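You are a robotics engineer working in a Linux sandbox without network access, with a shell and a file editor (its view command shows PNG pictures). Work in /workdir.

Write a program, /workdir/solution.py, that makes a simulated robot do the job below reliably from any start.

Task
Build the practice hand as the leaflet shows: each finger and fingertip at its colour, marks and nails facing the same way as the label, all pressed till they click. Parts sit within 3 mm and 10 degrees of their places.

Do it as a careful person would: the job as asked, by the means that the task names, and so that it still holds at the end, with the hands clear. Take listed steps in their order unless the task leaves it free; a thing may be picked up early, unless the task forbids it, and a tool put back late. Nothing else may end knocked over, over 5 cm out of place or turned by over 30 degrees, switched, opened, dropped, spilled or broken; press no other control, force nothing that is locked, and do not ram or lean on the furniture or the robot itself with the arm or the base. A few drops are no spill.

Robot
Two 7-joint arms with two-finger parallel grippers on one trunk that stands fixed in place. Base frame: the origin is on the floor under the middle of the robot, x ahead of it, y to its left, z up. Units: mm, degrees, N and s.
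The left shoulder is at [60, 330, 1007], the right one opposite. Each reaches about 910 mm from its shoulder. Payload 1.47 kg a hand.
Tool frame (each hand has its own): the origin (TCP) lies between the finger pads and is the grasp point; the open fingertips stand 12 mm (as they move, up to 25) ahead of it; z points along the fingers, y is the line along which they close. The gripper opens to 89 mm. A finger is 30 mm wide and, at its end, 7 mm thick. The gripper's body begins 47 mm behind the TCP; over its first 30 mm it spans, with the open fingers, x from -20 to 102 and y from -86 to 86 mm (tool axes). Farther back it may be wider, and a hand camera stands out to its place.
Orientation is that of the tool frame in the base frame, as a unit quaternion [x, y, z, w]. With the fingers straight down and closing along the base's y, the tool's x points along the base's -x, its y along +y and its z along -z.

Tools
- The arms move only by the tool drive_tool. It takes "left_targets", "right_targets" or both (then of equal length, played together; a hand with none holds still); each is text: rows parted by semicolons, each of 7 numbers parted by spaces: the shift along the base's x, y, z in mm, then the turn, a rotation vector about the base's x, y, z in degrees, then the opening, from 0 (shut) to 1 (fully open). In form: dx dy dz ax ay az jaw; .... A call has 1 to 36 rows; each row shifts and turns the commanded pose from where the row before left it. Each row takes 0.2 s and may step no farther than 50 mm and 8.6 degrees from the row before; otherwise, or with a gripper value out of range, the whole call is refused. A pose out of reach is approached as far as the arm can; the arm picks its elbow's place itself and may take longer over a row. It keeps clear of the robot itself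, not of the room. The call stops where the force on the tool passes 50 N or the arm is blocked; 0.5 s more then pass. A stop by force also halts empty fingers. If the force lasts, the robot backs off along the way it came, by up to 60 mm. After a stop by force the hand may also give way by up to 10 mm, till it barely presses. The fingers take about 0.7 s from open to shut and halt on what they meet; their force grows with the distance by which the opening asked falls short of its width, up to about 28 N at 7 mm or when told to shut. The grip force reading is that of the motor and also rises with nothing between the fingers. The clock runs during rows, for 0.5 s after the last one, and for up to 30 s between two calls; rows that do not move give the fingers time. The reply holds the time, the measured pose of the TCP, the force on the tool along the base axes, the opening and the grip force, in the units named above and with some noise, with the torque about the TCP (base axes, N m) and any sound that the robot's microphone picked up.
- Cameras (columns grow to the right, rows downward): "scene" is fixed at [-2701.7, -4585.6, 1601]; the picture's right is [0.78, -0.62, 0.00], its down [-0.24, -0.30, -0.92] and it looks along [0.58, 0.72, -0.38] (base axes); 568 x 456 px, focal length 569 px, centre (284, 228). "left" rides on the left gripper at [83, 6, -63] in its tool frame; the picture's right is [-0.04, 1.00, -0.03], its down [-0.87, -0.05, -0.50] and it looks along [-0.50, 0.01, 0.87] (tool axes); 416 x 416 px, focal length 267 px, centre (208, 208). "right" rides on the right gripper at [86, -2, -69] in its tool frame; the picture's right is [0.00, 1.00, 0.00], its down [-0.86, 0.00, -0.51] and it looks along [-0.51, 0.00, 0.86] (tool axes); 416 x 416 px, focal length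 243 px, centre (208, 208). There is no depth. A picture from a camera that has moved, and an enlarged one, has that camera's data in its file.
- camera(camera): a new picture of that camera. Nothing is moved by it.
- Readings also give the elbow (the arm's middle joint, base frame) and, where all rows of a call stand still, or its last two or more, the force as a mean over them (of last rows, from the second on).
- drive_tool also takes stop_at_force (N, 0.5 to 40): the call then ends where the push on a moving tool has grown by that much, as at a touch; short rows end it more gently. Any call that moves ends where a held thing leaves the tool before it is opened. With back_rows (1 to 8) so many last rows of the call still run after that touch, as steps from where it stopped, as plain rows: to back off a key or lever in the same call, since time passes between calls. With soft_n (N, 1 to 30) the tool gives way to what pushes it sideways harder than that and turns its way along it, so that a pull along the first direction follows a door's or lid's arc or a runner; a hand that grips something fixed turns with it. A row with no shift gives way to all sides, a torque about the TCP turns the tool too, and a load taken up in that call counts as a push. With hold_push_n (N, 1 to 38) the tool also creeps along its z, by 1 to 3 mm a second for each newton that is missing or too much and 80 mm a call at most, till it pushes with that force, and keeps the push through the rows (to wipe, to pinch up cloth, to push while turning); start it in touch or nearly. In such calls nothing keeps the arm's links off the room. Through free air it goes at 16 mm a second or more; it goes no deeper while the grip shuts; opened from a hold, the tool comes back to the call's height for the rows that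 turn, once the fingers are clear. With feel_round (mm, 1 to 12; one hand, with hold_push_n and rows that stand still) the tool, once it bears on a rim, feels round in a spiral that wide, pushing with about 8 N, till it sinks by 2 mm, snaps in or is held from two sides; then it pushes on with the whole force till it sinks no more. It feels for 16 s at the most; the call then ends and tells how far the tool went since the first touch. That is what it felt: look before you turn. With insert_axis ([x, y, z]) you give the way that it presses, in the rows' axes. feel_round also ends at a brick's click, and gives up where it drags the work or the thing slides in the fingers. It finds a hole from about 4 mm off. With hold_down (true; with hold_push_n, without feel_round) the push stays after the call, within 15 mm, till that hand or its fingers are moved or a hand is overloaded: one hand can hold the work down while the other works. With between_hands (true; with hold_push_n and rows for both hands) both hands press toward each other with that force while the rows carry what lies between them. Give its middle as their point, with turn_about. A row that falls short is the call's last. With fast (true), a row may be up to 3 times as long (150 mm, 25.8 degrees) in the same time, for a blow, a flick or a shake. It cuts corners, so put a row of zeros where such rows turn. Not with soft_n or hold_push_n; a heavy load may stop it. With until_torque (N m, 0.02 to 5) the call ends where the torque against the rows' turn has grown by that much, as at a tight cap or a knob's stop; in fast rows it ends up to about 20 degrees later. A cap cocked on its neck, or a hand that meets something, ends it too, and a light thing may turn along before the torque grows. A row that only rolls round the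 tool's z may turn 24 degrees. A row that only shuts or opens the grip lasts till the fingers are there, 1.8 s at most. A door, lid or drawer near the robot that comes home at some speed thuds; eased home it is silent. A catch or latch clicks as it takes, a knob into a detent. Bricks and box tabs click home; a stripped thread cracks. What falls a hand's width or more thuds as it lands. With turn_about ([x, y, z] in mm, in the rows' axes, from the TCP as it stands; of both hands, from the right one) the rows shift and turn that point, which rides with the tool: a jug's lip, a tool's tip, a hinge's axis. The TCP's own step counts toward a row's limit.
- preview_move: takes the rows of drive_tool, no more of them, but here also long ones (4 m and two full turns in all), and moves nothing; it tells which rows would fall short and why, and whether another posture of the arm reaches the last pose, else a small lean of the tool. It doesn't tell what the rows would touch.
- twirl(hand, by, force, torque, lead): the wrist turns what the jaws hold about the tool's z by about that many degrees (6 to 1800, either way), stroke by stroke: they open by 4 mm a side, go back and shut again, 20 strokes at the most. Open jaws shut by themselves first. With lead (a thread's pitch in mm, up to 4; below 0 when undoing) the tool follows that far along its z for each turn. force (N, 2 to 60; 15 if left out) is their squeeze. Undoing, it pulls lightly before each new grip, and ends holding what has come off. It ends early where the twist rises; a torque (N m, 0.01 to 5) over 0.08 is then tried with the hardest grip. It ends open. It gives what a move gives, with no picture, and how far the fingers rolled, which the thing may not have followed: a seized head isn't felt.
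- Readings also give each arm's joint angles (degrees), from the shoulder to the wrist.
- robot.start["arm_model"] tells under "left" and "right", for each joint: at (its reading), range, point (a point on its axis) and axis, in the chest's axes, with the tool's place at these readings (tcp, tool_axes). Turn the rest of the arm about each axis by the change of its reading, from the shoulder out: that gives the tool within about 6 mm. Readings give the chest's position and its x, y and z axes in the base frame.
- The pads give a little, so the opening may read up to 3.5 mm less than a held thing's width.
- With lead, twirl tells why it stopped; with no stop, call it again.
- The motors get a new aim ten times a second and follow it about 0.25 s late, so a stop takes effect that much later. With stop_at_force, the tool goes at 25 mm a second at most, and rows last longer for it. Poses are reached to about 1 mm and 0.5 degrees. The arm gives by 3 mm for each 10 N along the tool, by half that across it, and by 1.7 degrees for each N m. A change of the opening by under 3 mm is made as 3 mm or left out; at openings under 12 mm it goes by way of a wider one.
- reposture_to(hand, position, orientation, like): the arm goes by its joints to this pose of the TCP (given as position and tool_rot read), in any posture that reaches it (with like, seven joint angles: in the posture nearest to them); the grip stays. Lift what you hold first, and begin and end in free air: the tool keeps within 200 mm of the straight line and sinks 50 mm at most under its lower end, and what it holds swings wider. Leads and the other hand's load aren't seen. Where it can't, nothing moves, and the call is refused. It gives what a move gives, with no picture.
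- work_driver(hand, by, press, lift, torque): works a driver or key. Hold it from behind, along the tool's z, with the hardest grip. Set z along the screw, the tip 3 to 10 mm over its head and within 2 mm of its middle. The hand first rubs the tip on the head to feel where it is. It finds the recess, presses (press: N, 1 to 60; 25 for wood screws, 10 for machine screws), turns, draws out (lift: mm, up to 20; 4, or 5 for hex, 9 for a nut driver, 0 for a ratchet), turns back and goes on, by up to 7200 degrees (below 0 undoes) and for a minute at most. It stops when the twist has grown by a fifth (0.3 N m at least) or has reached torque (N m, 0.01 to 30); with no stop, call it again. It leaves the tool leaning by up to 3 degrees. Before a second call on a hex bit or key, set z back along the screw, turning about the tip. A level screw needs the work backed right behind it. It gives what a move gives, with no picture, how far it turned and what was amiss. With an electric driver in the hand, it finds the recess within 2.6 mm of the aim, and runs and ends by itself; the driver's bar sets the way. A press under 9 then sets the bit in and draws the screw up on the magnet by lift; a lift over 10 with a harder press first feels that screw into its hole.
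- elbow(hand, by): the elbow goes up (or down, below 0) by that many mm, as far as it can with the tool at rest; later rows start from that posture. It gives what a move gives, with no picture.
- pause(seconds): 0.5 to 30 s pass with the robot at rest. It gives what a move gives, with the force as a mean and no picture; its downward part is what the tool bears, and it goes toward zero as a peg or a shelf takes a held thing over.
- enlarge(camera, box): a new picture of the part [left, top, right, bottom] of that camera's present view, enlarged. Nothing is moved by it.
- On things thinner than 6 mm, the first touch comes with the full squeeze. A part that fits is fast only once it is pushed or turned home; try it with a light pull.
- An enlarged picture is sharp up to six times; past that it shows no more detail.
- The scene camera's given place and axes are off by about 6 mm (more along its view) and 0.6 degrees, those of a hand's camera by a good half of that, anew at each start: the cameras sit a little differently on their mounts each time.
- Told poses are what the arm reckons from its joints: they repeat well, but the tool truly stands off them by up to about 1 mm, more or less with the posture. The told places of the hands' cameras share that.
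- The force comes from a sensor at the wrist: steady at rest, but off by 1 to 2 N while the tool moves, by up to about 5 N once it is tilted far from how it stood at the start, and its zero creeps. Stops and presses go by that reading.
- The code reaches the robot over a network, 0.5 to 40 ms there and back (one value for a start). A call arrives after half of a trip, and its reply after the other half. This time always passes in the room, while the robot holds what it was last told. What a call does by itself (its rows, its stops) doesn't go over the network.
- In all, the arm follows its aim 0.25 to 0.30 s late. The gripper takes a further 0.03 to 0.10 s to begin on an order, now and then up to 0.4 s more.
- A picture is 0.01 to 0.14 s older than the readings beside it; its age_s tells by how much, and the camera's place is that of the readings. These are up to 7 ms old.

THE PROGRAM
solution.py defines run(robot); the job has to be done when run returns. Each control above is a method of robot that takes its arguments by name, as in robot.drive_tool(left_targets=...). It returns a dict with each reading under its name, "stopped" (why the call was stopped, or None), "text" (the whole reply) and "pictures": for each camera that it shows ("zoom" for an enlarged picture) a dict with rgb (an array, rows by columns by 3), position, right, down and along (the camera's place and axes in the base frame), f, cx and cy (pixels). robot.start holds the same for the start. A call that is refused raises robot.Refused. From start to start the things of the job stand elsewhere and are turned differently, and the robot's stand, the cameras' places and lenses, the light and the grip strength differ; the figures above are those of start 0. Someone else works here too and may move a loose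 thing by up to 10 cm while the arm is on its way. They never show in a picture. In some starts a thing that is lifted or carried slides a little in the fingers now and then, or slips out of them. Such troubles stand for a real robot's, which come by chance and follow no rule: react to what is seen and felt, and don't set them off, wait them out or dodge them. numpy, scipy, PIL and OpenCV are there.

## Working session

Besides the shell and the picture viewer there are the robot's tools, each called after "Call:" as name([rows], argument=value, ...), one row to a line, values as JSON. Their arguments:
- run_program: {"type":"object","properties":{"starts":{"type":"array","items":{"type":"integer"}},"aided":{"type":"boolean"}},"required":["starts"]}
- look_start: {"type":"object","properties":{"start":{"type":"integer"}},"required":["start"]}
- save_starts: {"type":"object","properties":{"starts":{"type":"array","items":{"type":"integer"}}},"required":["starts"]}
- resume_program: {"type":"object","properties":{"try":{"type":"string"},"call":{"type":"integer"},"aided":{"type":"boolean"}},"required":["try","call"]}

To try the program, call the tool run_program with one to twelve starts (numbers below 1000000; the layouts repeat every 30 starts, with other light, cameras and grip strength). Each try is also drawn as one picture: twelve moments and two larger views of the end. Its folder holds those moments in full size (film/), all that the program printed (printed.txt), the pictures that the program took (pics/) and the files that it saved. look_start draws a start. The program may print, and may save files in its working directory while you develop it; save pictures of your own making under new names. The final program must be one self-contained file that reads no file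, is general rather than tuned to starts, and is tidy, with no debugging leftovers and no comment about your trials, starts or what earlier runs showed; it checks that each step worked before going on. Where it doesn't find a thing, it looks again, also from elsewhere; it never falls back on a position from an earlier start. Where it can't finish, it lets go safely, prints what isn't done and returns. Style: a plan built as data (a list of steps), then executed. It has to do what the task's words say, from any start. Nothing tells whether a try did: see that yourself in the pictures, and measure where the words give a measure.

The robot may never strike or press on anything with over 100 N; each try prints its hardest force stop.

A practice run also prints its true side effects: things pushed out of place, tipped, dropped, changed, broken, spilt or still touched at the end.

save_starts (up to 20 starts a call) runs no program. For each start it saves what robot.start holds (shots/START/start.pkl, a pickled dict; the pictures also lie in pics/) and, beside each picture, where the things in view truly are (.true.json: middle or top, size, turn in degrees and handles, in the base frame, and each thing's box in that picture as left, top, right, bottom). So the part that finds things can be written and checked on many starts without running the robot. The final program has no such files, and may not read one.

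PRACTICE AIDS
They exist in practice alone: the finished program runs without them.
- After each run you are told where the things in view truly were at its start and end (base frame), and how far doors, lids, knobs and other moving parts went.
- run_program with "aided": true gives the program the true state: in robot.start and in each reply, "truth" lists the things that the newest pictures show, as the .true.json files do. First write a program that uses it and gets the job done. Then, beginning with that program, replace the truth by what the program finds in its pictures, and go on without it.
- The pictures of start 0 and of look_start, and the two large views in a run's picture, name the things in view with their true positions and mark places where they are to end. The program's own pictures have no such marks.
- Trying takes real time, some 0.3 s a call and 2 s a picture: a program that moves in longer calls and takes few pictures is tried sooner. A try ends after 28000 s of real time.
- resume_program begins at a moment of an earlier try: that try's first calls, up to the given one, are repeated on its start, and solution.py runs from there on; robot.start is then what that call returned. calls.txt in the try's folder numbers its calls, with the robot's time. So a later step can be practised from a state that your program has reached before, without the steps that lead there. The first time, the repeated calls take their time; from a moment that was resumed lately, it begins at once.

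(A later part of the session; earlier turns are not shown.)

```bash
cd /workdir && cat src/c_shapes.py src/c_things.py src/d_render.py src/e_fit.py
```

```text
# ---------------------------------------------------------------- shapes

COLOURS = ('red', 'yellow', 'teal', 'purple', 'pink')
MATERIALS = COLOURS + ('cream', 'board', 'grey', 'black', 'white', 'hole', 'table')


class Shape:
    """Smooth patches of one material each, given as (material, triangles)."""

    def __init__(self, patches):
        self.patches = patches
        self.corners = np.concatenate([triangles for _, triangles in patches])
        self.patch = np.repeat(np.arange(len(patches)), [len(triangles) for _, triangles in patches])
        self.material = np.array([MATERIALS.index(name) for name, _ in patches])[self.patch]
        self.ahead = np.where(self.material == MATERIALS.index('hole'), 1.5, 0)
        self.low, self.high = self.corners.min((0, 1)), self.corners.max((0, 1))
        self.middle, self.radius = (self.low + self.high) / 2, norm(self.high - self.low) / 2


def oval(z, half_x, half_y, corner, x=0, y=0, steps=7):
    """A level rectangle with rounded corners."""
    corner = min(corner, half_x, half_y)
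    quarters = [corner * heading(np.linspace(0, 90, steps) + 90 * k) + [sx * (half_x - corner), sy * (half_y - corner), 0]
                for k, (sx, sy) in enumerate([(1, 1), (-1, 1), (-1, -1), (1, -1)])]
    return np.concatenate(quarters) + [x, y, z]


def circle(z, radius, steps=32):
    return radius * heading(np.arange(steps) * 360 / steps) + z * UP


def rectangle(z, half_x, half_y, x=0, y=0):
    return oval(z, half_x, half_y, 0, x, y, steps=1)


def sheet(rows):
    rows = np.asarray(rows)
    a, b, c, d = rows[:-1, :-1], rows[:-1, 1:], rows[1:, 1:], rows[1:, :-1]
    return np.concatenate([np.stack(corners, -2).reshape(-1, 3, 3) for corners in ((a, b, c), (a, c, d))])


def tube(rings):
    return sheet([np.vstack([ring, ring[:1]]) for ring in rings])


def lid(ring):
    return np.stack([np.broadcast_to(ring.mean(0), ring.shape), ring, np.roll(ring, -1, 0)], 1)


def solid(material, rings):
    return [(material, tube(rings)), (material, lid(rings[-1])), (material, lid(rings[0][::-1]))]


def prism(material, rings):
    rings = np.array(rings)
    return [(material, sheet(rings[:, [k - 1, k]])) for k in range(4)] + solid(material, rings)[1:]


def block(material, low, high):
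    (x, y, _), (half_x, half_y, _) = np.add(low, high) / 2, np.subtract(high, low) / 2
    return prism(material, [rectangle(z, half_x, half_y, x, y) for z in (low[2], high[2])])


def peg(material, half_x, half_y, root, end, chamfer, x=0, y=0):
    way = 1 if end > root else -1
    return prism(material, [rectangle(z, half_x - cut, half_y - cut, x, y)
                            for z, cut in ((root, 0), (end - way * chamfer, 0), (end, chamfer))][::way])


def arc(z, radius, half_angle, y=0, steps=9):
    """A level arc on the front side."""
    return radius * heading(np.linspace(-half_angle, half_angle, steps) - 90) + [0, y, z]


def finger_reach(opening):
    """How far the gripper's finger tips stand ahead of the tool's origin."""
    return np.sqrt(57**2 - (opening / 2 - 8.2)**2) - 32


def finger_boxes(opening):
    """The gripper's fingers as boxes in the tool's frame, two of each: pads, their mounts, then the links."""
    tip, gap = finger_reach(opening), opening / 2 + 0.5
    boxes = [((-14.8, gap, tip - 38), (14.8, gap + 7.5, tip)), ((-8, gap + 7, tip - 60), (8, gap + 13.7, tip - 10)),
             ((-10, gap + 3, tip - 60), (10, gap + 17, tip - 31)), ((-10, gap + 4, -50), (10, gap + 30, tip - 44)),
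             ((-10, 14, -60), (10, 54 + 0.36 * opening, tip - 56))]
    return np.sort([np.multiply(box, (1, side, 1)) for box in boxes for side in (1, -1)], 1)


def boxes_shape(boxes):
    return Shape([('black', np.concatenate([face for box in boxes for _, face in block('black', *box)]))])


# ---------------------------------------------------------------- the kit

FINGER_LENGTH = {'red': 34, 'yellow': 50, 'teal': 59, 'purple': 54, 'pink': 39}
SOCKETS = {'red': (-67, 0, 68), 'yellow': (-34.5, 0, 112), 'teal': (-11.5, 0, 112),
           'purple': (11.5, 0, 112), 'pink': (34.5, 0, 112)}
RACK_HOLES = [(x, 40, 19) for x in range(-100, 101, 50)]
BOARD_THICKNESS = 6
FOOT_RADIUS, FOOT_HEIGHT = 62, 18
PALM_POST = Shape(block('grey', (-29, -6, 0), (29, 6, 18)))
UPRIGHT = np.eye(3)[None]
ON_ITS_SIDE = turn(90 * EX) @ turn(np.arange(0, 360, 15)[:, None] * UP)


def finger_shape(colour):
    length = FINGER_LENGTH[colour]
    heights, radii = length * np.array([0, 0.37, 0.5, 0.58, 0.66, 1]), (9.05, 8.55, 9, 7.9, 8.7, 8)
    mark = sheet([arc(z, np.interp(z, heights, radii) + 0.15, 47) for z in (2.1, 14)])
    return Shape(solid('cream', list(map(circle, heights, radii))) + [(colour, mark)]
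                 + peg(colour, 4.2, 2.95, 0, -12, 1) + peg(colour, 3.25, 1.9, length, length + 8.9, 0.65))


def tip_shape(colour):
    nail = [np.vstack([arc(z, 8.6, half_angle), arc(z, 7.6, half_angle)[::-1]])
            for z, half_angle in ((3.3, 32), (8.5, 62), (18, 64), (26.2, 54), (32.1, 31), (35, 8))]
    return Shape(solid('cream', list(map(circle, (0, 15.2, 20.2, 23.5), (8, 8, 6.65, 3.1))))
                 + [(colour, tube(nail)), ('hole', lid(rectangle(0, 3.6, 2.3)[::-1]))])


def palm_shape():
    body = ((0, 27.9, 18.8), (18, 27.3, 19), (28, 28.7, 18.3), (45, 36.6, 17.5), (62, 43.1, 16.2),
            (80, 46.1, 15), (100, 47.2, 13.3), (112, 46.8, 12))
    ball = ((26, 8, 6.7, -20.6), (40, 20, 14, -39.3), (52, 23.3, 13.3, -53.9), (68, 16.5, 11.1, -63.6))
    return Shape(solid('cream', [oval(z, half_x, half_y, half_y) for z, half_x, half_y in body])
                 + solid('cream', [oval(z, half_x, half_y, half_y, x) for z, half_x, half_y, x in ball])
                 + [('hole', lid(rectangle(z, 4.7, 3.2, x))) for x, _, z in SOCKETS.values()]
                 + [('hole', lid(rectangle(0, 12.2, 7.2)[::-1]))])


def stand_shape():
    foot = (0, FOOT_RADIUS), (FOOT_HEIGHT - 3.5, FOOT_RADIUS), (FOOT_HEIGHT, FOOT_RADIUS - 3.8)
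    return Shape(solid('black', [circle(z, radius, 48) for z, radius in foot])
                 + solid('grey', [oval(z, 29, 20, 18) for z in (FOOT_HEIGHT, 23)]) + peg('grey', 11.8, 6.7, 23, 46, 0.9)
                 + [('white', lid(rectangle(FOOT_HEIGHT + 0.2, 32.3, 8.3, 0, -36.1)))])


def rack_shape():
    """The pink board, with its bar of holes for the fingers and its pins for the fingertips."""
    return Shape(solid('board', [oval(z, 135, 85, 12) for z in (0, BOARD_THICKNESS)])
                 + solid('grey', [oval(z, 118, 12.3, 2, 0, 40) for z in (BOARD_THICKNESS, 19)])
                 + [face for x in range(-90, 91, 45) for face in peg('grey', 2.8, 1.8, BOARD_THICKNESS, 13, 0.3, x, -40)]
                 + [('hole', lid(rectangle(z, 5, 3.45, x, y))) for x, y, z in RACK_HOLES])


def palm_board_shape():
    return Shape(solid('grey', [oval(z, 90, 60, 12) for z in (0, BOARD_THICKNESS)]))


@dataclass(eq=False)
class Thing:
    """Something on the table. A part belongs at its seat on its base, and goes that deep in.

    The signs tell where to look for it: (material, width of a square, least share of that square)."""
    name: str
    kind: str
    shape: Shape
    signs: list
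    rests: np.ndarray
    base: 'Thing' = None
    seat: tuple = None
    depth: float = 0
    pose: np.ndarray = None
    fitted: bool = False

    def __post_init__(self):
        corners = self.shape.corners.reshape(-1, 3)
        self.hull = corners[np.unique((corners @ lattice(*[range(-2, 3)] * 3).T).argmax(0))]
        self.flat, self.round = self.base is None, self.kind in ('finger', 'tip')

    @property
    def middle(self):
        return point(self.pose, self.shape.middle)

    @property
    def upright(self):
        return self.pose[2, 2] > 0.93

    @property
    def lying(self):
        return self.round and not self.upright

    @property
    def home(self):
        return self.base.pose @ pose(self.seat)


def kit():
    """All known things by name, in the order in which they are best looked for."""
    stand = Thing('stand', 'stand', stand_shape(), [('white', 8, 0.6), ('black', 45, 0.5)], UPRIGHT, fitted=True)
    palm = Thing('palm', 'palm', palm_shape(), [('cream', 16, 0.85)], turn([0 * EX, 93 * EX, -93 * EX]), stand, (0, 0, 24), 22)
    things = [Thing('rack', 'board', rack_shape(), [('board', 30, 0.9)], UPRIGHT), stand, palm,
              Thing('palm board', 'board', palm_board_shape(), [('grey', 25, 0.8)], UPRIGHT)]
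    rests = np.concatenate([ON_ITS_SIDE, UPRIGHT.repeat(12, 0)])
    fingers = [Thing(f'{colour} finger', 'finger', finger_shape(colour), [(colour, 2, 0.4), ('cream', 22, 0.08)], rests,
                     palm, SOCKETS[colour], 12) for colour in COLOURS]
    tips = [Thing(f'{colour} tip', 'tip', tip_shape(colour), finger.signs, rests, finger, (0, 0, FINGER_LENGTH[colour]), 9)
            for colour, finger in zip(COLOURS, fingers)]
    return {thing.name: thing for thing in things + fingers + tips}


# ---------------------------------------------------------------- drawing shapes into views

NOTHING = 10000.0


def runs(first, count):
    """Expands runs of whole numbers: for each number, its run and itself."""
    count = np.maximum(count, 0).astype(int)
    run = np.repeat(np.arange(len(count)), count)
    return run, (first[run] + np.arange(len(run)) - (np.cumsum(count) - count)[run]).astype(int)


def render(view, shape, T):
    """For each pixel, the shape's triangle that it shows (or -1), and how deep that lies."""
    width, height = view.size
    corners = place(invert(view.camera) @ T, shape.corners)
    normal = np.cross(corners[:, 1] - corners[:, 0], corners[:, 2] - corners[:, 0])
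    offset = np.sum(normal * corners[:, 0], 1)
    faces = np.flatnonzero((offset < -1e-6) & (corners[..., 2].max(1) > 5))
    corners = corners[faces]
    rows = np.where(corners[..., 2].min(1, keepdims=True) > 1, view.pixels(corners)[..., 1], (0, 0, height))
    top = np.ceil(rows.min(1)).clip(0, height)
    k, row = runs(top, np.floor(rows.max(1)).clip(-1, height - 1) - top + 1)
    across, down, along = np.moveaxis(np.cross(corners, np.roll(corners, 1, 1))[k], -1, 0)
    crossing = view.centre[0] - (down * (row[:, None] - view.centre[1]) + along * view.f) / (across + 1e-12)
    left = np.ceil(np.where(across >= 0, crossing, 0).max(1)).clip(0, width)
    right = np.floor(np.where(across < 0, crossing, width).min(1)).clip(-1, width - 1)
    span, column = runs(left, right - left + 1)
    face, row = faces[k[span]], row[span]
    depth = offset[face] / np.sum(normal[face] * view.sightlines(np.stack([column, row], -1)), 1)
    nothing = int(100 * NOTHING) << 16
    nearest = np.full(width * height, nothing, np.int64)
    np.minimum.at(nearest, row * width + column, ((depth - shape.ahead[face]) * 100).astype(np.int64) << 16 | face)
    nearest = nearest.reshape(height, width)
    face = np.where(nearest < nothing, nearest & 0xFFFF, -1)
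    return face, (nearest >> 16) / 100 + shape.ahead[face] * (face >= 0)


@dataclass
class Outline:
    """Points on a shape's visible edges; each normal points from the inner material to the outer one."""
    at: np.ndarray
    normal: np.ndarray
    points: np.ndarray
    face: np.ndarray
    inner: np.ndarray
    outer: np.ndarray


def outline(view, shape, T, cover, most=400):
    """The shape's edges in a view, but for those that the cover's depths hide."""
    face, depth = render(view, shape, T)
    patch = np.where(face < 0, -1, np.where(cover < depth - 0.5, -2, shape.patch[face]))
    pairs = []
    for step in ([1, 0], [0, 1]):
        differs = patch[step[0]:, step[1]:] != patch[:len(patch) - step[0], :patch.shape[1] - step[1]]
        pairs.append(np.argwhere(differs)[:, None] + [[0, 0], step])
    pairs = np.concatenate(pairs)
    pairs = pairs[np.all((pairs >= 4) & (pairs < view.size[::-1] - 4), (1, 2))]
    pairs = pairs[RANDOM.permutation(len(pairs))[:most]]
    rank = depth - shape.ahead[face]
    farther_first = np.diff(rank[pairs[..., 0], pairs[..., 1]])[:, 0] < 0
    pairs[farther_first] = pairs[farther_first, ::-1]
    near, far = (tuple(pairs[:, k].T) for k in (0, 1))

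    disc = lattice(range(-3, 4), range(-3, 4)).astype(int)
    disc = disc[norm(disc) < 3.7]
    around = patch[tuple(np.moveaxis(pairs[:, :1] + disc, -1, 0))]
    own, other = around == patch[near][:, None], around == patch[far][:, None]
    normal = (other.astype(float) - own) @ disc[:, ::-1]
    good = ((own | other).mean(1) > 0.9) & (norm(normal) > 42) & (patch[near] >= 0) & (patch[far] >= -1)
    good &= cover[far] > depth[near] - 0.5
    at = pairs.mean(1)[:, ::-1]
    points = place(invert(T) @ view.camera, view.sightlines(at) * depth[near][:, None])
    material = np.append(shape.material, -1)
    return Outline(*(values[good] for values in (at, unit(normal), points, face[near],
                                                 material[face[near]], material[face[far]])))


# ---------------------------------------------------------------- telling materials by their colour

# Each look: material, its mean (redness, blueness, log brightness) against the table top,
# the spreads of these three, and how redness and blueness go together.
LOOKS = [
    ('red', (1.05, 0.05, -0.7), (0.26, 0.08, 0.45), 0.1),
    ('yellow', (0.27, -0.62, -0.3), (0.08, 0.17, 0.45), 0.0),
    ('teal', (-0.6, -0.01, -0.55), (0.19, 0.06, 0.45), 0.1),
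    ('purple', (0.42, 0.62, -0.7), (0.1, 0.17, 0.5), 0.7),
    ('pink', (0.49, 0.15, -0.05), (0.08, 0.055, 0.25), 0.5),
    ('pink', (0.6, 0.19, -0.7), (0.11, 0.08, 0.4), 0.5),
    ('cream', (0.105, -0.09, 0.1), (0.04, 0.025, 0.3), 0.2),
    ('cream', (0.15, -0.085, -0.55), (0.08, 0.035, 0.35), 0.1),
    ('board', (0.25, 0.03, 0.05), (0.04, 0.027, 0.25), 0.3),
    ('board', (0.31, 0.055, -0.6), (0.05, 0.035, 0.3), 0.3),
    ('table', (0.01, 0.0, 0.0), (0.035, 0.022, 0.3), -0.5),
    ('table', (0.08, 0.02, -0.35), (0.06, 0.022, 0.3), 0.5),
    ('table', (0.01, 0.01, -1.2), (0.05, 0.035, 0.55), 0.0),
]


def tones(rgb):
    level = rgb.mean(-1)
    return np.stack([(rgb[..., 0] - rgb[..., 1]) / (level + 0.15), (rgb[..., 2] - rgb[..., 1]) / (level + 0.15),
                     np.log(level + 0.05)], -1)


def ramp(value, low, high):
    return np.clip((value - low) / (high - low), 0, 1)


def window(view, table, width):
    """A square of pixels about that wide on the table."""
    side = int(np.clip(width * view.f * np.clip(-1.15 * view.camera[2, 2], 0.35, 1) / (view.eye[2] - table), 5, 150)) | 1
    return np.ones((side, side), np.uint8)


def speckled(view, table):
    """From 0 to 1: how surely a pixel lies in the table's speckles and in no smooth patch."""
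    grey, square = view.rgb.mean(2, dtype=np.float32), window(view, table, 9)
    if len(square) > 9:
        return ramp(cv2.erode(cv2.morphologyEx(np.log(blur(grey, 0.8) + 25), cv2.MORPH_GRADIENT, square), square), 0.07, 0.17)
    # From afar the speckles are dots: unlike edges and lines, they curve the brightness both ways.
    xx, yy, xy = (cv2.Sobel(blur(np.sqrt(grey + 10), 0.7), -1, *order) for order in ((2, 0), (0, 2), (1, 1)))
    dots = ndimage.median_filter(cv2.dilate(abs(abs(xx + yy) - np.hypot(xx - yy, 2 * xy)), np.ones((2, 2))), 9)
    return ramp(dots / np.percentile(dots, 85), 0.3, 0.5)


def table_colour(views, table):
    pixels = [blur(view.rgb, 3)[cv2.erode(speckled(view, table), np.ones((15, 15))) > 0.9] for view in views]
    return np.median(np.concatenate(pixels), 0).astype(np.float32)


def classified(view, white, table):
    """The view, with each pixel's share of each material, from 0 to 255."""
    tone = tones(blur(view.rgb / white, 0.9))
    share = np.full(tone.shape[:2] + (len(MATERIALS),), 1e-9, np.float32)
    for material, mean, spread, link in LOOKS:
        a, b, level = np.moveaxis((tone - np.float32(mean)) / np.float32(spread), -1, 0)
        distance = (a**2 + b**2 - 2 * link * a * b) / (1 - link**2) + level**2
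        share[..., MATERIALS.index(material)] += (1 + distance / 10)**-6.5 / (np.prod(spread) * np.sqrt(1 - link**2))
    share /= share.sum(-1, keepdims=True)
    neutral, level, rough = share[..., MATERIALS.index('table')].copy(), tone[..., 2], speckled(view, table)
    rule = {'table': neutral * rough, 'grey': neutral * (1 - rough) * ramp(level, -1.0, -0.6),
            'black': ramp(level, -0.1, -1.0), 'white': (1 - share[..., :5].sum(-1)) * ramp(level, -0.3, 0.05),
            'hole': ramp(cv2.morphologyEx(level, cv2.MORPH_BLACKHAT, window(view, table, 22)), 0.15, 0.45)}
    for material, value in rule.items():
        share[..., MATERIALS.index(material)] = value
    view.share = (255 * share).astype(np.uint8)
    return view


def share_at(view, at, material):
    """How surely these pixels show that material. In deep shade it is as likely as not."""
    column, row = np.moveaxis(np.clip(np.rint(at), 0, view.size - 1).astype(int), -1, 0)
    return np.maximum(view.share[row, column, material], view.share[row, column, MATERIALS.index('black')] / 2) / 255


# ---------------------------------------------------------------- fitting a shape to its edges

def find_edges(view, edge, reach):
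    """For each outline point: how far along its normal the picture has that edge, and how surely."""
    steps = np.arange(-reach - 4, reach + 5)
    line = edge.at[:, None] + steps[:, None] * edge.normal[:, None]
    across = edge.normal[:, None, ::-1] * [1, -1]
    rgb = sum(sample(view.rgb, line + k * across).astype(np.float32) for k in (-2, -1, 0, 1, 2)) / 5
    strength = norm(ndimage.gaussian_filter1d(rgb, 0.8, axis=1, order=1))
    inner = share_at(view, line, edge.inner[:, None])
    outer = np.where(edge.outer[:, None] < 0, 1 - inner, share_at(view, line, edge.outer[:, None]))
    count = 2 * reach + 1
    inside, outside = (sum(share[:, k:k + count] for k in ks) / 3 for share, ks in ((inner, (0, 1, 2)), (outer, (6, 7, 8))))
    before, here, after = (strength[:, k:k + count] for k in (3, 4, 5))
    sure = (0.1 + inside) * (0.2 + outside) * here / (here + 6) * (here >= np.maximum(before, after))
    best = np.arange(len(sure)), (sure * (1 - 0.3 * (steps[4:-4] / reach)**2)).argmax(1)
    return best[1] - reach + vertex(before[best], here[best], after[best]).clip(-0.5, 0.5), sure[best]


def fit(shape, T, views, covers, leeway=(8, 8, 8, 20, 20, 20), frame=np.eye(3), reaches=(4, 4, 2.5, 1.5, 0.9, 0.6), slip=0.002):
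    """The pose near T whose edges lie on those in the views, and how well they do, from 0 to about 1.

    The leeway tells how far T may be off, along and about the frame's axes. Each view may be off a little, too,
    and more so along its line of sight, because the shape's size is not known exactly."""
    sights = [point(T, shape.middle) - view.eye for view in views]
    prior = 1 / np.append(leeway, [norm(sight) * np.array([slip, slip, 0.8 / shape.radius]) for sight in sights])**2
    total = np.zeros(len(prior))
    for reach in reaches:
        centre = point(T, shape.middle)
        rows, misses, sures, grains = [np.zeros((0, len(prior)))], [[]], [[]], [[]]
        for k, (view, cover) in enumerate(zip(views, covers)):
            own, sight = slice(6 + 3 * k, 9 + 3 * k), axes(sights[k], view.camera[:3, 0])
            edge = outline(view, shape, shifted(T, sight @ total[own]), cover)
            if len(edge.at) < 8:
                continue
            points = place(T, edge.points)
            grain = np.maximum((points - view.eye) @ view.camera[:3, 2], 20) / view.f
            miss, sure = find_edges(view, edge, int(np.clip(reach / grain.mean(), 2, 36)))
            slope = -np.sum(edge.normal * view.sightlines(edge.at)[:, :2], 1)
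            push = np.column_stack([edge.normal, slope]) @ view.camera[:3, :3].T
            row = np.zeros((len(miss), len(prior)))
            row[:, :3], row[:, 3:6] = push @ frame, np.radians(np.cross(points - centre, push) @ frame)
            row[:, own] = push @ sight
            rows.append(row), misses.append(miss * grain), grains.append(grain), sures.append(sure)
        rows, misses, sures, grains = (np.concatenate(values) for values in (rows, misses, sures, grains))
        step, weights = np.zeros(len(prior)), sures * 0.2 / (0.15**2 + (0.6 * grains)**2 + (0.1 * reach)**2)
        for tightness in (0.5, 1, 2, 3, 4):
            weighted = rows.T * weights / (1 + ((misses - rows @ step) / np.maximum(reach / tightness, grains))**2)
            step = np.linalg.solve(weighted @ rows + np.diag(prior), weighted @ misses - prior * total)
        total += step
        R = turn(frame @ step[3:6]) @ T[:3, :3]
        T = pose(centre + frame @ step[:3] - R @ shape.middle, R)
    return T, np.sum(sures / (1 + ((misses - rows @ step) / (grains + 0.2))**2)) / (len(sures) + 20)
```

```bash
cd /workdir && cat src/f_calib.py src/g_find.py; cat dev/wrap.py; cat dev/lib.py; cat dev/t_wrist.py; cat dev/palm.py
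```

```text
# ---------------------------------------------------------------- the cameras' true seats and the table's height

ZONE = np.array([[300.0, -620], [1000, 780]])


def zone_grid(step, z):
    xs, ys = (np.arange(*span, step) for span in ZONE.T)
    return lattice(xs, ys, [z]).reshape(len(xs), len(ys), 3)


def grain(view, grid):
    """The view's fine pattern, laid out on a level grid and evened in contrast."""
    at = view.project(grid)
    grey = sample(blur(view.rgb.mean(2, dtype=np.float32), 0.6), at)
    fine = grey - blur(grey, 3)
    return fine / np.sqrt(blur(fine**2, 6) + 9) * view.shows(grid, 3)


def matched_spots(views, z, slack):
    """Spots of the table's pattern that two views share: both views' numbers and sightlines."""
    step, half = 1.2, 16
    grid, reach = zone_grid(step, z), int(slack / step) + half
    flats = [grain(view, grid) for view in views]
    rich = [cv2.blur(flat**2, (2 * half + 1,) * 2) > 0.7 for flat in flats]
    spots = []
    for r, c in product(*(range(reach, n - reach, 30) for n in grid.shape[:2])):
        for i, j in combinations([k for k in range(len(views)) if rich[k][r, c]], 2):
            fit = cv2.matchTemplate(flats[j][r - reach:r + reach + 1, c - reach:c + reach + 1],
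                                    flats[i][r - half:r + half + 1, c - half:c + half + 1], cv2.TM_CCOEFF_NORMED)
            peak = np.unravel_index(fit.argmax(), fit.shape)
            if fit[peak] < 0.5 or min(peak) == 0 or max(peak) == len(fit) - 1:
                continue
            shift = np.zeros(3)
            for axis, line in enumerate((fit[:, peak[1]], fit[peak[0]])):
                shift[axis] = step * (peak[axis] + vertex(*line[peak[axis] - 1:peak[axis] + 2]) + half - reach)
            spots.append([i, j, *views[i].sightlines(views[i].project(grid[r, c])),
                          *views[j].sightlines(views[j].project(grid[r, c] + shift))])
    return np.array(spots).reshape(-1, 8)


def vertex(before, peak, after):
    return 0.5 * (after - before) / np.maximum(2 * peak - before - after, 1e-6)


def finger_tips(views):
    """The point between the finger tips in the camera's axes: as told, and as these views of one camera show it."""
    view = copy(views[0])
    view.rgb, view.share = np.max([v.rgb for v in views], 0), np.min([v.share for v in views], 0)
    shape, reach = boxes_shape(finger_boxes(view.opening)[:4]), finger_reach(view.opening)
    tip = point(view.tool, (0, 0, reach))
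    in_tool = view.sightlines(lattice(*map(range, view.size))) @ view.camera[:3, :3].T @ view.tool[:3, :3]
    eye = point(invert(view.tool), view.eye)
    rear = eye[2] - eye[0] * in_tool[:, 2] / np.minimum(in_tool[:, 0], -1e-3) < reach - 34
    cover = np.where(rear, 0, np.inf).reshape(view.size).T
    seen, _ = fit(shape, view.tool, [view], [cover], (5, 5, 5, 0.4, 0.4, 0.4), reaches=(10, 8, 5, 3, 2, 1, 1))
    return point(invert(view.told), tip), point(invert(view.camera) @ seen, (0, 0, reach))


def calibrate(views, z):
    """Corrects each camera's told seat, so that all views agree on the table's pattern and on the fingers.

    Gives the corrections and the table's height."""
    told = np.array([view.told for view in views])
    owner = np.array([SIDES.index(view.side) for view in views])
    tips = np.array([finger_tips([view for view in views if view.side == side]) for side in SIDES])
    # The unknowns: both seats, the table's height, and where each view was truly taken from.
    leeway = np.concatenate([np.tile([3, 3, 3, 0.3, 0.3, 0.3], 2), [30], np.full(3 * len(views), 0.4)])
    guess = np.zeros(len(leeway))

    def corrections(x):
        seats = x[:12].reshape(2, 6)
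        return pose(seats[:, :3], turn(seats[:, 3:]))

    def misfit(x, spots, scale):
        cameras = shifted(told @ corrections(x)[owner], x[13:].reshape(-1, 3))
        a, b = (meet_level(cameras[spots[:, k].astype(int)], spots[:, 2 + 3 * k:5 + 3 * k], z + x[12]) for k in (0, 1))
        gaps = (a - b)[:, :2] / np.hypot(1, norm(a - b) / scale)[:, None]
        off_tips = place(corrections(x), tips[:, 1:])[:, 0] - tips[:, 0]
        return np.concatenate([gaps.ravel() / 0.3, off_tips.ravel() / 0.4, x / leeway])

    for slack, scales in ((26, (6, 2)), (5, (1, 0.4))):
        spots = matched_spots(views, z + guess[12], slack)
        for scale in scales:
            guess = least_squares(misfit, guess, args=(spots, scale), x_scale=leeway, max_nfev=25).x
        for view, k in zip(views, owner):
            view.camera = view.told @ corrections(guess)[k]
    return dict(zip(SIDES, corrections(guess))), z + guess[12]


# ---------------------------------------------------------------- finding a shape in the views

GAIN = np.array([{'cream': 1, 'board': 0.3, 'grey': 1.5, 'black': 0.5, 'white': 3, 'hole': 0.5}.get(name, 3) for name in MATERIALS])


def halo_gain(shape):
    """How much a shape's own colour counts against it just outside it. Small parts often lie close together."""
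    return 0.6 if shape.radius < 60 else 2


@dataclass
class Specks:
    """For each of many directions: points that a shape shows from there, and a ring of points around it.

    The worth of a point is the area it stands for; the ring's is negative."""
    directions: np.ndarray
    points: np.ndarray
    material: np.ndarray
    worth: np.ndarray


@cache
def specks(shape, count=32, size=72):
    k = np.arange(64)
    height = 1 - (k + 0.5) / 32
    directions = heading(k * 137.508) * np.sqrt(1 - height**2)[:, None] + height[:, None] * UP
    grain, far = 2.4 * shape.radius / size, 12 * shape.radius
    kinds, rows = list(dict.fromkeys(shape.material)), []
    for direction in directions:
        view = View(dict(rgb=np.zeros((size, size, 3)), f=far / grain, cx=size / 2, cy=size / 2, along=-direction,
                         right=np.cross(direction, (0.1, 0.2, 1)), position=shape.middle + far * direction))
        face, depth = render(view, shape, np.eye(4))
        outside, nearest = ndimage.distance_transform_edt(face < 0, return_indices=True)
        regions = [((face >= 0) & (shape.material[face] == kind), kind, GAIN[kind]) for kind in kinds]
        row = []
        for region, kind, gain in regions + [((outside > 1.2) & (outside < 5), kinds[0], -halo_gain(shape) * GAIN[kinds[0]])]:
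            at = np.argwhere(region)
            worth = gain * len(at) * grain**2 / count
            at = RANDOM.permutation(at)[np.arange(count) % len(at)] if len(at) else np.zeros((count, 2), int)
            points = place(view.camera, view.sightlines(at[:, ::-1]) * depth[tuple(nearest)][tuple(at.T)][:, None])
            row.append(np.column_stack([points, np.full(count, kind), np.full(count, worth)]))
        rows.append(np.concatenate(row))
    rows = np.array(rows, np.float32)
    return Specks(directions, rows[..., :3], rows[..., 3].astype(int), rows[..., 4])


def evidence(shape, poses, views, covers):
    """For each pose: how much the views speak for it, and how much they could at best."""
    model, total, most = specks(shape), np.zeros(len(poses)), np.zeros(len(poses))
    middles = point(poses, shape.middle)
    for view, cover in zip(views, covers):
        seen = np.flatnonzero(view.glimpses(middles, shape.radius))
        local = (invert(view.camera) @ poses[seen]).astype(np.float32)
        k = ((point(invert(local), (0, 0, 0)) - shape.middle) @ model.directions.T).argmax(1)
        points = model.points[k] @ local[:, :3, :3].swapaxes(1, 2) + local[:, None, :3, 3]
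        at = (view.pixels(points) + 0.5).astype(int)
        inside = np.clip(at, 0, view.size - 1)
        pixel = inside[..., 1] * view.size[0] + inside[..., 0]
        worth = model.worth[k] * (np.all(at == inside, -1) & (cover.ravel()[pixel] > points[..., 2] - 4))
        share = view.share.ravel()[pixel * len(MATERIALS) + model.material[k]] / 255
        total[seen] += np.sum(worth * np.where(worth > 0, 2 * share - 1, share), 1)
        most[seen] += np.sum(np.maximum(worth, 0), 1)
    return total, most


def seeds(view, cover, signs, ground, near):
    """Pixels around which each sign's material has at least its share within its width."""
    good = cover > 50
    for material, width, share in signs:
        good &= cv2.blur(view.share[..., MATERIALS.index(material)], window(view, ground.table, width).shape) > 255 * share
    at = np.argwhere(good)[:, ::-1]
    return at[ground.at_hand(view.on_level(at, ground.table + 15), near)]


def guesses(thing, views, covers, ground, near, count=5000):
    """Resting poses that put a point of the thing's telling material on a pixel of that material."""
    model, kind = specks(thing.shape), MATERIALS.index(thing.signs[0][0])
    anchors, found = model.points[(model.material == kind) & (model.worth > 0)], [np.zeros((0, 4, 4))]
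    pixels = [seeds(view, cover, thing.signs, ground, near) for view, cover in zip(views, covers)]
    weights = np.sqrt([len(at) for at in pixels])
    for view, at, n in zip(views, pixels, (count * weights / max(weights.sum(), 1)).astype(int)):
        if n:
            T = pose(R=turn(RANDOM.uniform(0, 360, (n, 1)) * UP) @ RANDOM.choice(thing.rests, n))
            anchor, at = (T[:, :3, :3] @ RANDOM.choice(anchors, n)[..., None])[..., 0], RANDOM.choice(at, n)
            T[:, 2, 3] = ground.table - place(T, thing.hull)[..., 2].min(1)
            for _ in range(2):
                T[:, :3, 3] = view.on_level(at, T[:, 2, 3] + anchor[:, 2]) - anchor
                T[:, 2, 3] -= ground.gap(thing, T)
            found.append(T)
    return np.concatenate(found)


def crowding(places):
    """For each place, how many earlier ones lie in the same unit cell."""
    cell = np.floor(places) @ 100.0**np.arange(places.shape[1])
    order = np.argsort(cell, kind='stable')
    count = np.empty(len(places))
    count[order] = np.arange(len(places)) - np.searchsorted(cell[order], cell[order])
    return count


def climb(thing, poses, worth, keep=240):
    """The best poses after a search uphill in worth from the most promising ones."""
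    values, size = worth(poses), thing.shape.radius
    for scale in (1, 1, 0.7, 0.7, 0.5, 0.5, 0.35, 0.25, 0.15):
        best = np.argsort(-values)
        places = np.column_stack([point(poses, thing.shape.middle)[:, :2] / (1.5 * size), poses[:, :3, 2] + 0.5])
        best = best[crowding(places[best]) < keep / 10][:keep]
        poses, values, keep = poses[best], values[best], max(int(keep * 0.65), 20)
        jolt = scale * RANDOM.normal(size=(len(poses), 14, 6)) * (RANDOM.random((len(poses), 14, 6)) < 0.6)
        tipping = 0 if thing.flat else 1
        R = turn((jolt[..., 3:] * [7 * tipping, 7 * tipping, 15]).reshape(-1, 3)).reshape(-1, 14, 3, 3) @ poses[:, None, :3, :3]
        if thing.round:
            R = R @ turn(scale * RANDOM.normal(size=(R.size // 9, 1)) * 35 * UP).reshape(R.shape)
        middles = point(poses, thing.shape.middle)[:, None] + jolt[..., :3] * (1.5 + size / 14) * [1, 1, 0.6 * tipping]
        tried = pose(middles - R @ thing.shape.middle, R)
        gained = worth(tried.reshape(-1, 4, 4)).reshape(-1, 14)
        best = np.arange(len(poses)), gained.argmax(1)
        better = gained[best] > values
        poses[better], values[better] = tried[best][better], gained[best][better]
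    return poses[np.argsort(-values)]


def agreement(thing, T, views, covers):
    """How well the views bear this pose out, from -1 to 1; what is barely in view, or in deep shade, scores near 0."""
    shape, total, most = thing.shape, 0, 0.3 * thing.shape.radius**2
    own = [MATERIALS.index(material) for material, _, _ in thing.signs if thing.kind != 'stand']
    for view, cover in zip(views, covers):
        face, depth = render(view, shape, T)
        seen = (face >= 0) & (depth < cover + 0.5)
        if not seen.any():
            continue
        material, grain = shape.material[face[seen]], depth[seen].mean() / view.f
        total += grain**2 * GAIN[material] @ (2 * share_at(view, np.argwhere(seen)[:, ::-1], material) - 1)
        most += grain**2 * GAIN[material].sum()
        off = grain * cv2.distanceTransform((face < 0).astype(np.uint8), cv2.DIST_L2, 3)
        beside = (off > 0.6 + grain) & (off < shape.radius / 9 + grain) & (cover > depth[seen].max())
        total -= grain**2 * view.share[beside][:, own].sum(0) @ GAIN[own] * halo_gain(shape) / 255
    return total / most


# ================= DEV WRAPPER
import pickle, time, traceback, os, resource
_print=print; _seen=set()
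def print(*a,**k):
    if 'file' in k or str(a) not in _seen: _print(*a,**k)
    if 'file' not in k: _seen.add(str(a))
np.set_printoptions(precision=1,suppress=True,linewidth=200)
Arms.force=lambda s,side: np.array(s.reading[side+'_wrist_force'])
_L=open('log.txt','w'); _TR=open('trace.txt','w'); _B=[None]; _N=[0,0]
def log(*a): print('%5.0f c%d'%(_B[0].arms.reading['t'],_N[1]),*a,file=_L,flush=True)
def _p(T): return 'None' if T is None else '%s z%s yaw%.0f'%(T[:3,3],(T[:3,2]*100).round().astype(int),bearing(T[:3,0]))
def _d(A,B): D=invert(A)@B; return 'd%s r%s'%(D[:3,3],rotvec(D[:3,:3]))
def _wrap(cls,name,after=None,before=None):
    f=getattr(cls,name)
    def g(self,*a,**k):
        b=before(self,*a,**k) if before else None
        r=f(self,*a,**k)
        if after: after(self,r,b,*a,**k)
        return r
    g.__name__=name; setattr(cls,name,g)
class _Count:
    def __init__(s,r): s.r=r; s.start=r.start; s.Refused=r.Refused
    def __getattr__(s,n):
        def g(**k):
            try: r=getattr(s.r,n)(**k)
            except s.Refused as e: log('   REFUSED',n,str(e)[:200],np.round(k.get('like',0))); raise
            _N[1]+=1
            h=[l for l in r['text'].splitlines() if 'heard' in l or 'reach' in l]
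            if h: log('   !',str(h)[:200])
            if n in('drive_tool','reposture_to'):
                sd='left' if 'left_targets' in k or k.get('hand')=='left' else 'right'
                print(_N[1],n[:5],sd,r[sd+'_position'],np.round(r[sd+'_joint angles']).astype(int),r[sd+'_wrist_force'],r[sd+'_opening'],file=_TR,flush=True)
            if n=='reposture_to' and _N[1]>8: log('   REPOSTURE',np.round(k['like']).astype(int),'got',np.round(r[sd+'_joint angles']).astype(int),r[sd+'_position'],r['stopped'] or '')
            if n=='enlarge': _T.clear(); _T.update({t['name']:t for t in (r.get('truth') or []) if isinstance(t,dict) and 'name' in t})
            if n=='drive_tool' and r['stopped'] and k.get('stop_at_force')!=3.5: log('   STOP',k.get('stop_at_force'),r['stopped'][:150])
            return r
        return g
_T={}
_TN={'rack':'pink parts board','stand':'practice hand stand','palm':'plastic palm','red finger':'plastic thumb','yellow finger':'plastic index finger','teal finger':'plastic long finger','purple finger':'plastic ring finger','pink finger':'plastic little finger',**{c+' tip':c+' fingertip' for c in COLOURS}}
def _err(th,T):
    t=_T.get(_TN.get(th.name))
    try: return '' if t is None or T is None or th.kind=='stand' else 'err%s'%(point(T,th.shape.middle)-t['centre']).round().astype(int)
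    except Exception: return ''
def _init(self,r,b,robot): _B[0]=self; self.arms.robot=_Count(robot)
_wrap(Explorer,'__init__',_init)
def _state():
    B=_B[0]; S=B.scene
    return dict(table=S.table,things={n:(t.pose,t.fitted) for n,t in S.things.items()},held=S.held and S.held.name,hold=B.hold and (B.hold.side,B.hold.grip.pose,B.hold.grip.width),
        clutter=S.clutter.astype(np.int16),inland=(S.inland[0,0],S.inland[100,0],S.inland[0,100]),white=B.white,correction=B.arms.correction,mount=B.arms.mount,busy=B.busy,call=_N[1],jaw=B.arms.jaw,
        lens={s:(v.f,v.centre) for s,v in B.arms.lens.items()})
def _pic(self,v,b,*a):
    _N[0]+=1; v.n=_N[0]
    d=dict(side=v.side,tool=v.tool,opening=v.opening,pic=dict(rgb=v.rgb,f=v.f,cx=v.centre[0]+.5,cy=v.centre[1]+.5,position=v.told[:3,3],along=v.told[:3,2],right=v.told[:3,0]))
    d['truth']=dict(_T)
    if _B[0].scene: d['state']=_state()
    pickle.dump(d,open('v%03d.pkl'%v.n,'wb'))
_wrap(Arms,'picture',_pic)
_wrap(Scene,'accept',lambda s,r,b,th,T,q,l: log('  see v%d'%_N[0],th.name,'%.2f'%q,'' if r else 'REJECTED',_d(b,T) if b is not None and T is not None else _p(T),_err(th,T)),lambda s,th,T,q,l: th.pose)
_wrap(Scene,'settle',lambda s,r,b,th,T,*a,**k: th is s.held and log('  inhand v%d %.2f'%(_N[0],r[1]),_d(T,r[0]),_err(th,r[0])))
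_wrap(Scene,'refine',lambda s,r,b,base,v: log('  refine',base.name,_d(b,base.pose)),lambda s,base,v: base.pose)
def _lean(T): return 'lean %.0f'%norm(lean_and_yaw(T)[0])
_wrap(Route,'first_grip',lambda s,r,b,*a: log(' grip',r[0],'w%.0f'%r[1].width,_lean(s.stops[0]@r[1].pose),'twist %.0f'%twist(r[0],s.stops[0]@r[1].pose),'padend',point(r[1].pose,25*UP),'total %.1f'%(s.take[0]+s.onward).min()))
_wrap(Route,'next_stop',lambda s,r,b,side,g,*a: log(' next',r[0],_p(r[1]),_lean(r[1]@g.pose),'twist %.0f'%twist(side,r[1]@g.pose),'cam','low' if (r[1]@g.pose)[2,0]<0 else 'high'))
_wrap(Builder,'feel_down',lambda s,r,b,side,T,**k: log('  feel',None if r is None else round(r,1),k,'off',(s.arms.tool(side)-T)[:3,3],'F',s.arms.force(side)))
_wrap(Arms,'set_jaw',lambda s,r,b,side,o: log('  jaw %.0f -> %.1f'%(o,r),'F',s.force(side)))
_wrap(Arms,'drive',lambda s,r,b,side,*a,**k: ('hold_push_n' in k or r and 'stop_at_force' not in k) and log('  push',k.get('hold_push_n'),r or '','moved',(s.tool(side)-b)[:3,3],'%.1fdeg'%apart(b,s.tool(side))[1],'F',s.force(side),'op',s.opening(side)),lambda s,side,*a,**k: s.tool(side))
_wrap(Explorer,'hunt',None,lambda s,th,c: log(' HUNT',th.name,c))
_wrap(Builder,'fit_part',lambda s,r,b,n: log('DONE',n),lambda s,n: (log('PART',n),pickle.dump(_state(),open('s_%s.pkl'%n.replace(' ','_'),'wb'))))
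_wrap(Builder,'push',lambda s,r,b,k: log(' PUSHED',k.thing.name,k.by,r))
_wrap(Setback,'__init__',lambda s,r,b,m: log('SETBACK',m))
_run=run
def run(robot):
    t=time.time()
    try: _run(robot)
    except Exception: print(traceback.format_exc()[-900:])
    print('real %.0fs cpu %.0fs %.0fMB'%(time.time()-t,time.process_time(),resource.getrusage(0).ru_maxrss/1e3))
import glob, sys, pickle, time, os
sys.path.insert(0,'/workdir/dev')
_src=''.join(open(f).read() for f in sorted(glob.glob('/workdir/src/*.py')))
open(f'/tmp/cat_{os.getpid()}.py','w').write(_src)
exec(compile(_src,f'/tmp/cat_{os.getpid()}.py','exec'))
from ds import load, save
np.set_printoptions(precision=2,suppress=True,linewidth=170)
STARTS=list(range(10))+list(range(40,50))
def mkviews(d):
    out=[]
    for p in d['pics']:
        v=View(p['pic'],p['side'],p['tool'],p['opening']); v.name=p['name']; out.append(v)
    return out
def prep(s,cal=True):
    d=load(s); V=mkviews(d); z=d['truth']['practice hand stand']['foot_top_z'][0]
    Z=[v for v in V if v.name!='start' and (v.name!='wide' or s>=10)]
    W={sd:table_colour([v for v in Z if v.side==sd and not v.name.startswith('close')],z) for sd in SIDES}
    W0={sd:table_colour([v for v in V if v.side==sd and v.name=='wide'],z) for sd in SIDES}
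    if cal:
        c,z=pickle.load(open('/workdir/dev/cal.pkl','rb'))[s]
        for v in V: v.camera=v.told@c[v.side]
    for v in V[2:]: classified(v,(W if v in Z else W0)[v.side],z)
    return d['truth'],V[2:],z
PAL=np.array([(255,0,0),(255,220,0),(0,200,180),(150,0,255),(255,0,200),(255,255,200),(0,90,255),(0,200,0),(0,0,0),(0,0,0),(0,0,0),(70,70,70)],float)
def shares(v): return (v.share/255@PAL[:v.share.shape[2]]).clip(0,255).astype(np.uint8)
def fingers(o): return boxes_shape(finger_boxes(o))
FAR=np.full((416,416),1e5)
def draw(view,items,scale=2,crop=None,gamma=0.75):
    im=cv2.resize((255*(view.rgb/255)**gamma).astype(np.uint8),None,fx=scale,fy=scale,interpolation=cv2.INTER_CUBIC); pts=[]
    for sh,T in items:
        o=outline(view,sh,T,FAR,3000)
        for p in o.at: im[int((p[1]+.5)*scale),int((p[0]+.5)*scale)]=(0,255,0); 
        pts.append(o.at)
    if crop:
        pts=np.concatenate(pts)
        if len(pts)<5: return np.zeros((crop,crop,3),np.uint8)
        c=(pts.min(0)+pts.max(0))/2*scale; c=np.clip(c,crop/2,416*scale-crop/2).astype(int)-crop//2
        im=im[c[1]:c[1]+crop,c[0]:c[0]+crop]
    return im
TN={'leaflet':'practice hand leaflet','rack':'pink parts board','stand':'practice hand stand','palm':'plastic palm','palm board':'grey parts board','red finger':'plastic thumb','yellow finger':'plastic index finger','teal finger':'plastic long finger','purple finger':'plastic ring finger','pink finger':'plastic little finger',**{c+' tip':c+' fingertip' for c in COLOURS}}
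TRUTHS=pickle.load(open('/workdir/dev/truths.pkl','rb'))
def truth(s): return TRUTHS[s%30 if s%30<10 else s%30+30]
def inst(s): return pickle.load(open(f'/workdir/dev/inst_{s%30 if s%30<10 else s%30+30}.pkl','rb'))
def wide(s):
    f=sorted(glob.glob(f'/workdir/runs/01[79]_start{s}/data.pkl'))[-1]
    V=[v for v in mkviews(pickle.load(open(f,'rb'))) if v.name=='wide']
    cf=f'/tmp/cal_{s}.pkl'
    for sd in SIDES:
        own=[v for v in V if v.side==sd]; W=table_colour(own,760)
        for v in own: classified(v,W,760)
    if not os.path.exists(cf): r=calibrate(V,760); pickle.dump(r,open(cf,'wb'))
    c,z=pickle.load(open(cf,'rb'))
    for v in V: v.camera=v.told@c[v.side]
    return V,z
def show_relief(S):
    h=S.relief()-S.table
    im=cv2.applyColorMap((np.sqrt(h.clip(0,280)/280)*255).astype(np.uint8),cv2.COLORMAP_TURBO)[...,::-1].copy()
    im[abs(S.inland)<1.5]=255
    return cv2.resize(im[::-1,::-1],None,fx=.5,fy=.5,interpolation=cv2.INTER_AREA)
def rundir(r):
    return sorted(glob.glob(f'/workdir/runs/{r}*'))[-1] if '_' in r else sorted(glob.glob(f'/workdir/runs/*_start{r}'))[-1]
def scene_of(st):
    S=Scene(st['table'])
    for n,(T,f) in st['things'].items():
        if n in S.things: S.things[n].pose,S.things[n].fitted=T,f
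    S.held=st['held'] and S.things[st['held']]; S.clutter=st['clutter'].astype(np.float32)
    a,b,c=st['inland']; g=lattice(*map(range,(ZONE[1]-ZONE[0]).astype(int))).reshape(*(ZONE[1]-ZONE[0]).astype(int),2)
    S.inland=(a+g[...,0]*(b-a)/100+g[...,1]*(c-a)/100).astype(np.float32)
    return S
def getv(r,n):
    d=pickle.load(open(f'{rundir(r)}/v{n:03d}.pkl','rb')); st=d.get('state')
    if st is None: st=pickle.load(open(f'{rundir(r)}/v009.pkl','rb'))['state']
    v=classified(View(d['pic'],d['side'],d['tool'],d['opening'],st['correction'][d['side']]),st['white'][d['side']],st['table']); v.n=n
    S=scene_of(st); v.st=st
    if st['hold']: v.load=[replace(S.held,pose=v.tool@invert(st['hold'][1]))]
    return v,S
def sheet_of(r,ns,cols=4,scale=1,over=True):
    ims=[]
    for n in ns:
        v,S=getv(r,n)
        im=draw(v,[(t.shape,t.pose) for t in S.known()+v.load if v.glimpses(t.middle,t.shape.radius)] if over else [],scale)
        cv2.putText(im,str(n),(4,18),0,.6,(255,255,0),2); ims.append(im)
    save(ims,cols)
def _d(A,B):
    D=invert(A)@B
    with np.printoptions(precision=1): return 'd%s r%s'%(D[:3,3],rotvec(D[:3,:3]))
exec(open('/workdir/dev/lib.py').read())
import re
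CASES=[]
for d in sorted(glob.glob('/workdir/runs/03[2-5]*')):
    if not os.path.exists(d+'/log.txt'): continue
    L=open(d+'/log.txt').read().splitlines(); on=False; first=True
    for l in L:
        if ' next ' in l: on=' next stand' in l
        if on and 'inhand' in l and first:
            n=int(re.search(r'v(\d+)',l)[1])
            if os.path.exists(f'{d}/v{n:03d}.pkl'): CASES.append((d.split('/')[-1],n)); first=False
import glob,re,sys
for d in sorted(glob.glob('/workdir/runs/%s*'%sys.argv[1])):
    try: L=open(d+'/log.txt').read()
    except: continue
    if 'PART palm' not in L: continue
    L=L[L.index('PART palm'):].split('DONE palm')[0]
    if 'w56' not in L: continue
    out=[]; g=''
    for l in L.splitlines():
        l=re.sub(r' +',' ',l)
        if ' grip ' in l and 'padend' in l: g=re.search(r'w\d+ lean \d+',l)[0]+re.search(r'\[.*\]',l)[0]
        elif 'jaw 0' in l: out.append('\n    '+g+' '+l.split()[5])
        elif 'w29' in g and 'SETBACK' not in l: continue
        elif 'inhand' in l: out.append((re.search(r'err.*',l) or [''])[0][3:])
        elif ' next ' in l: out.append(l.split()[3]+re.search(r'lean \d+',l)[0][4:]+l.split()[-1])
        elif ' push ' in l and 'moved' in l: out.append('p'+re.search(r'\[.*?\]',l)[0]+l.split()[-1])
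        elif ' feel ' in l and 'None' not in l: out.append('f'+l.split()[3])
        elif 'SETBACK' in l: out.append(l[l.index('SETBACK')+8:][:25].upper())
    print(d.split('/')[-1],' '.join(out)[:520].replace('\n    w29',' | w29'))
```

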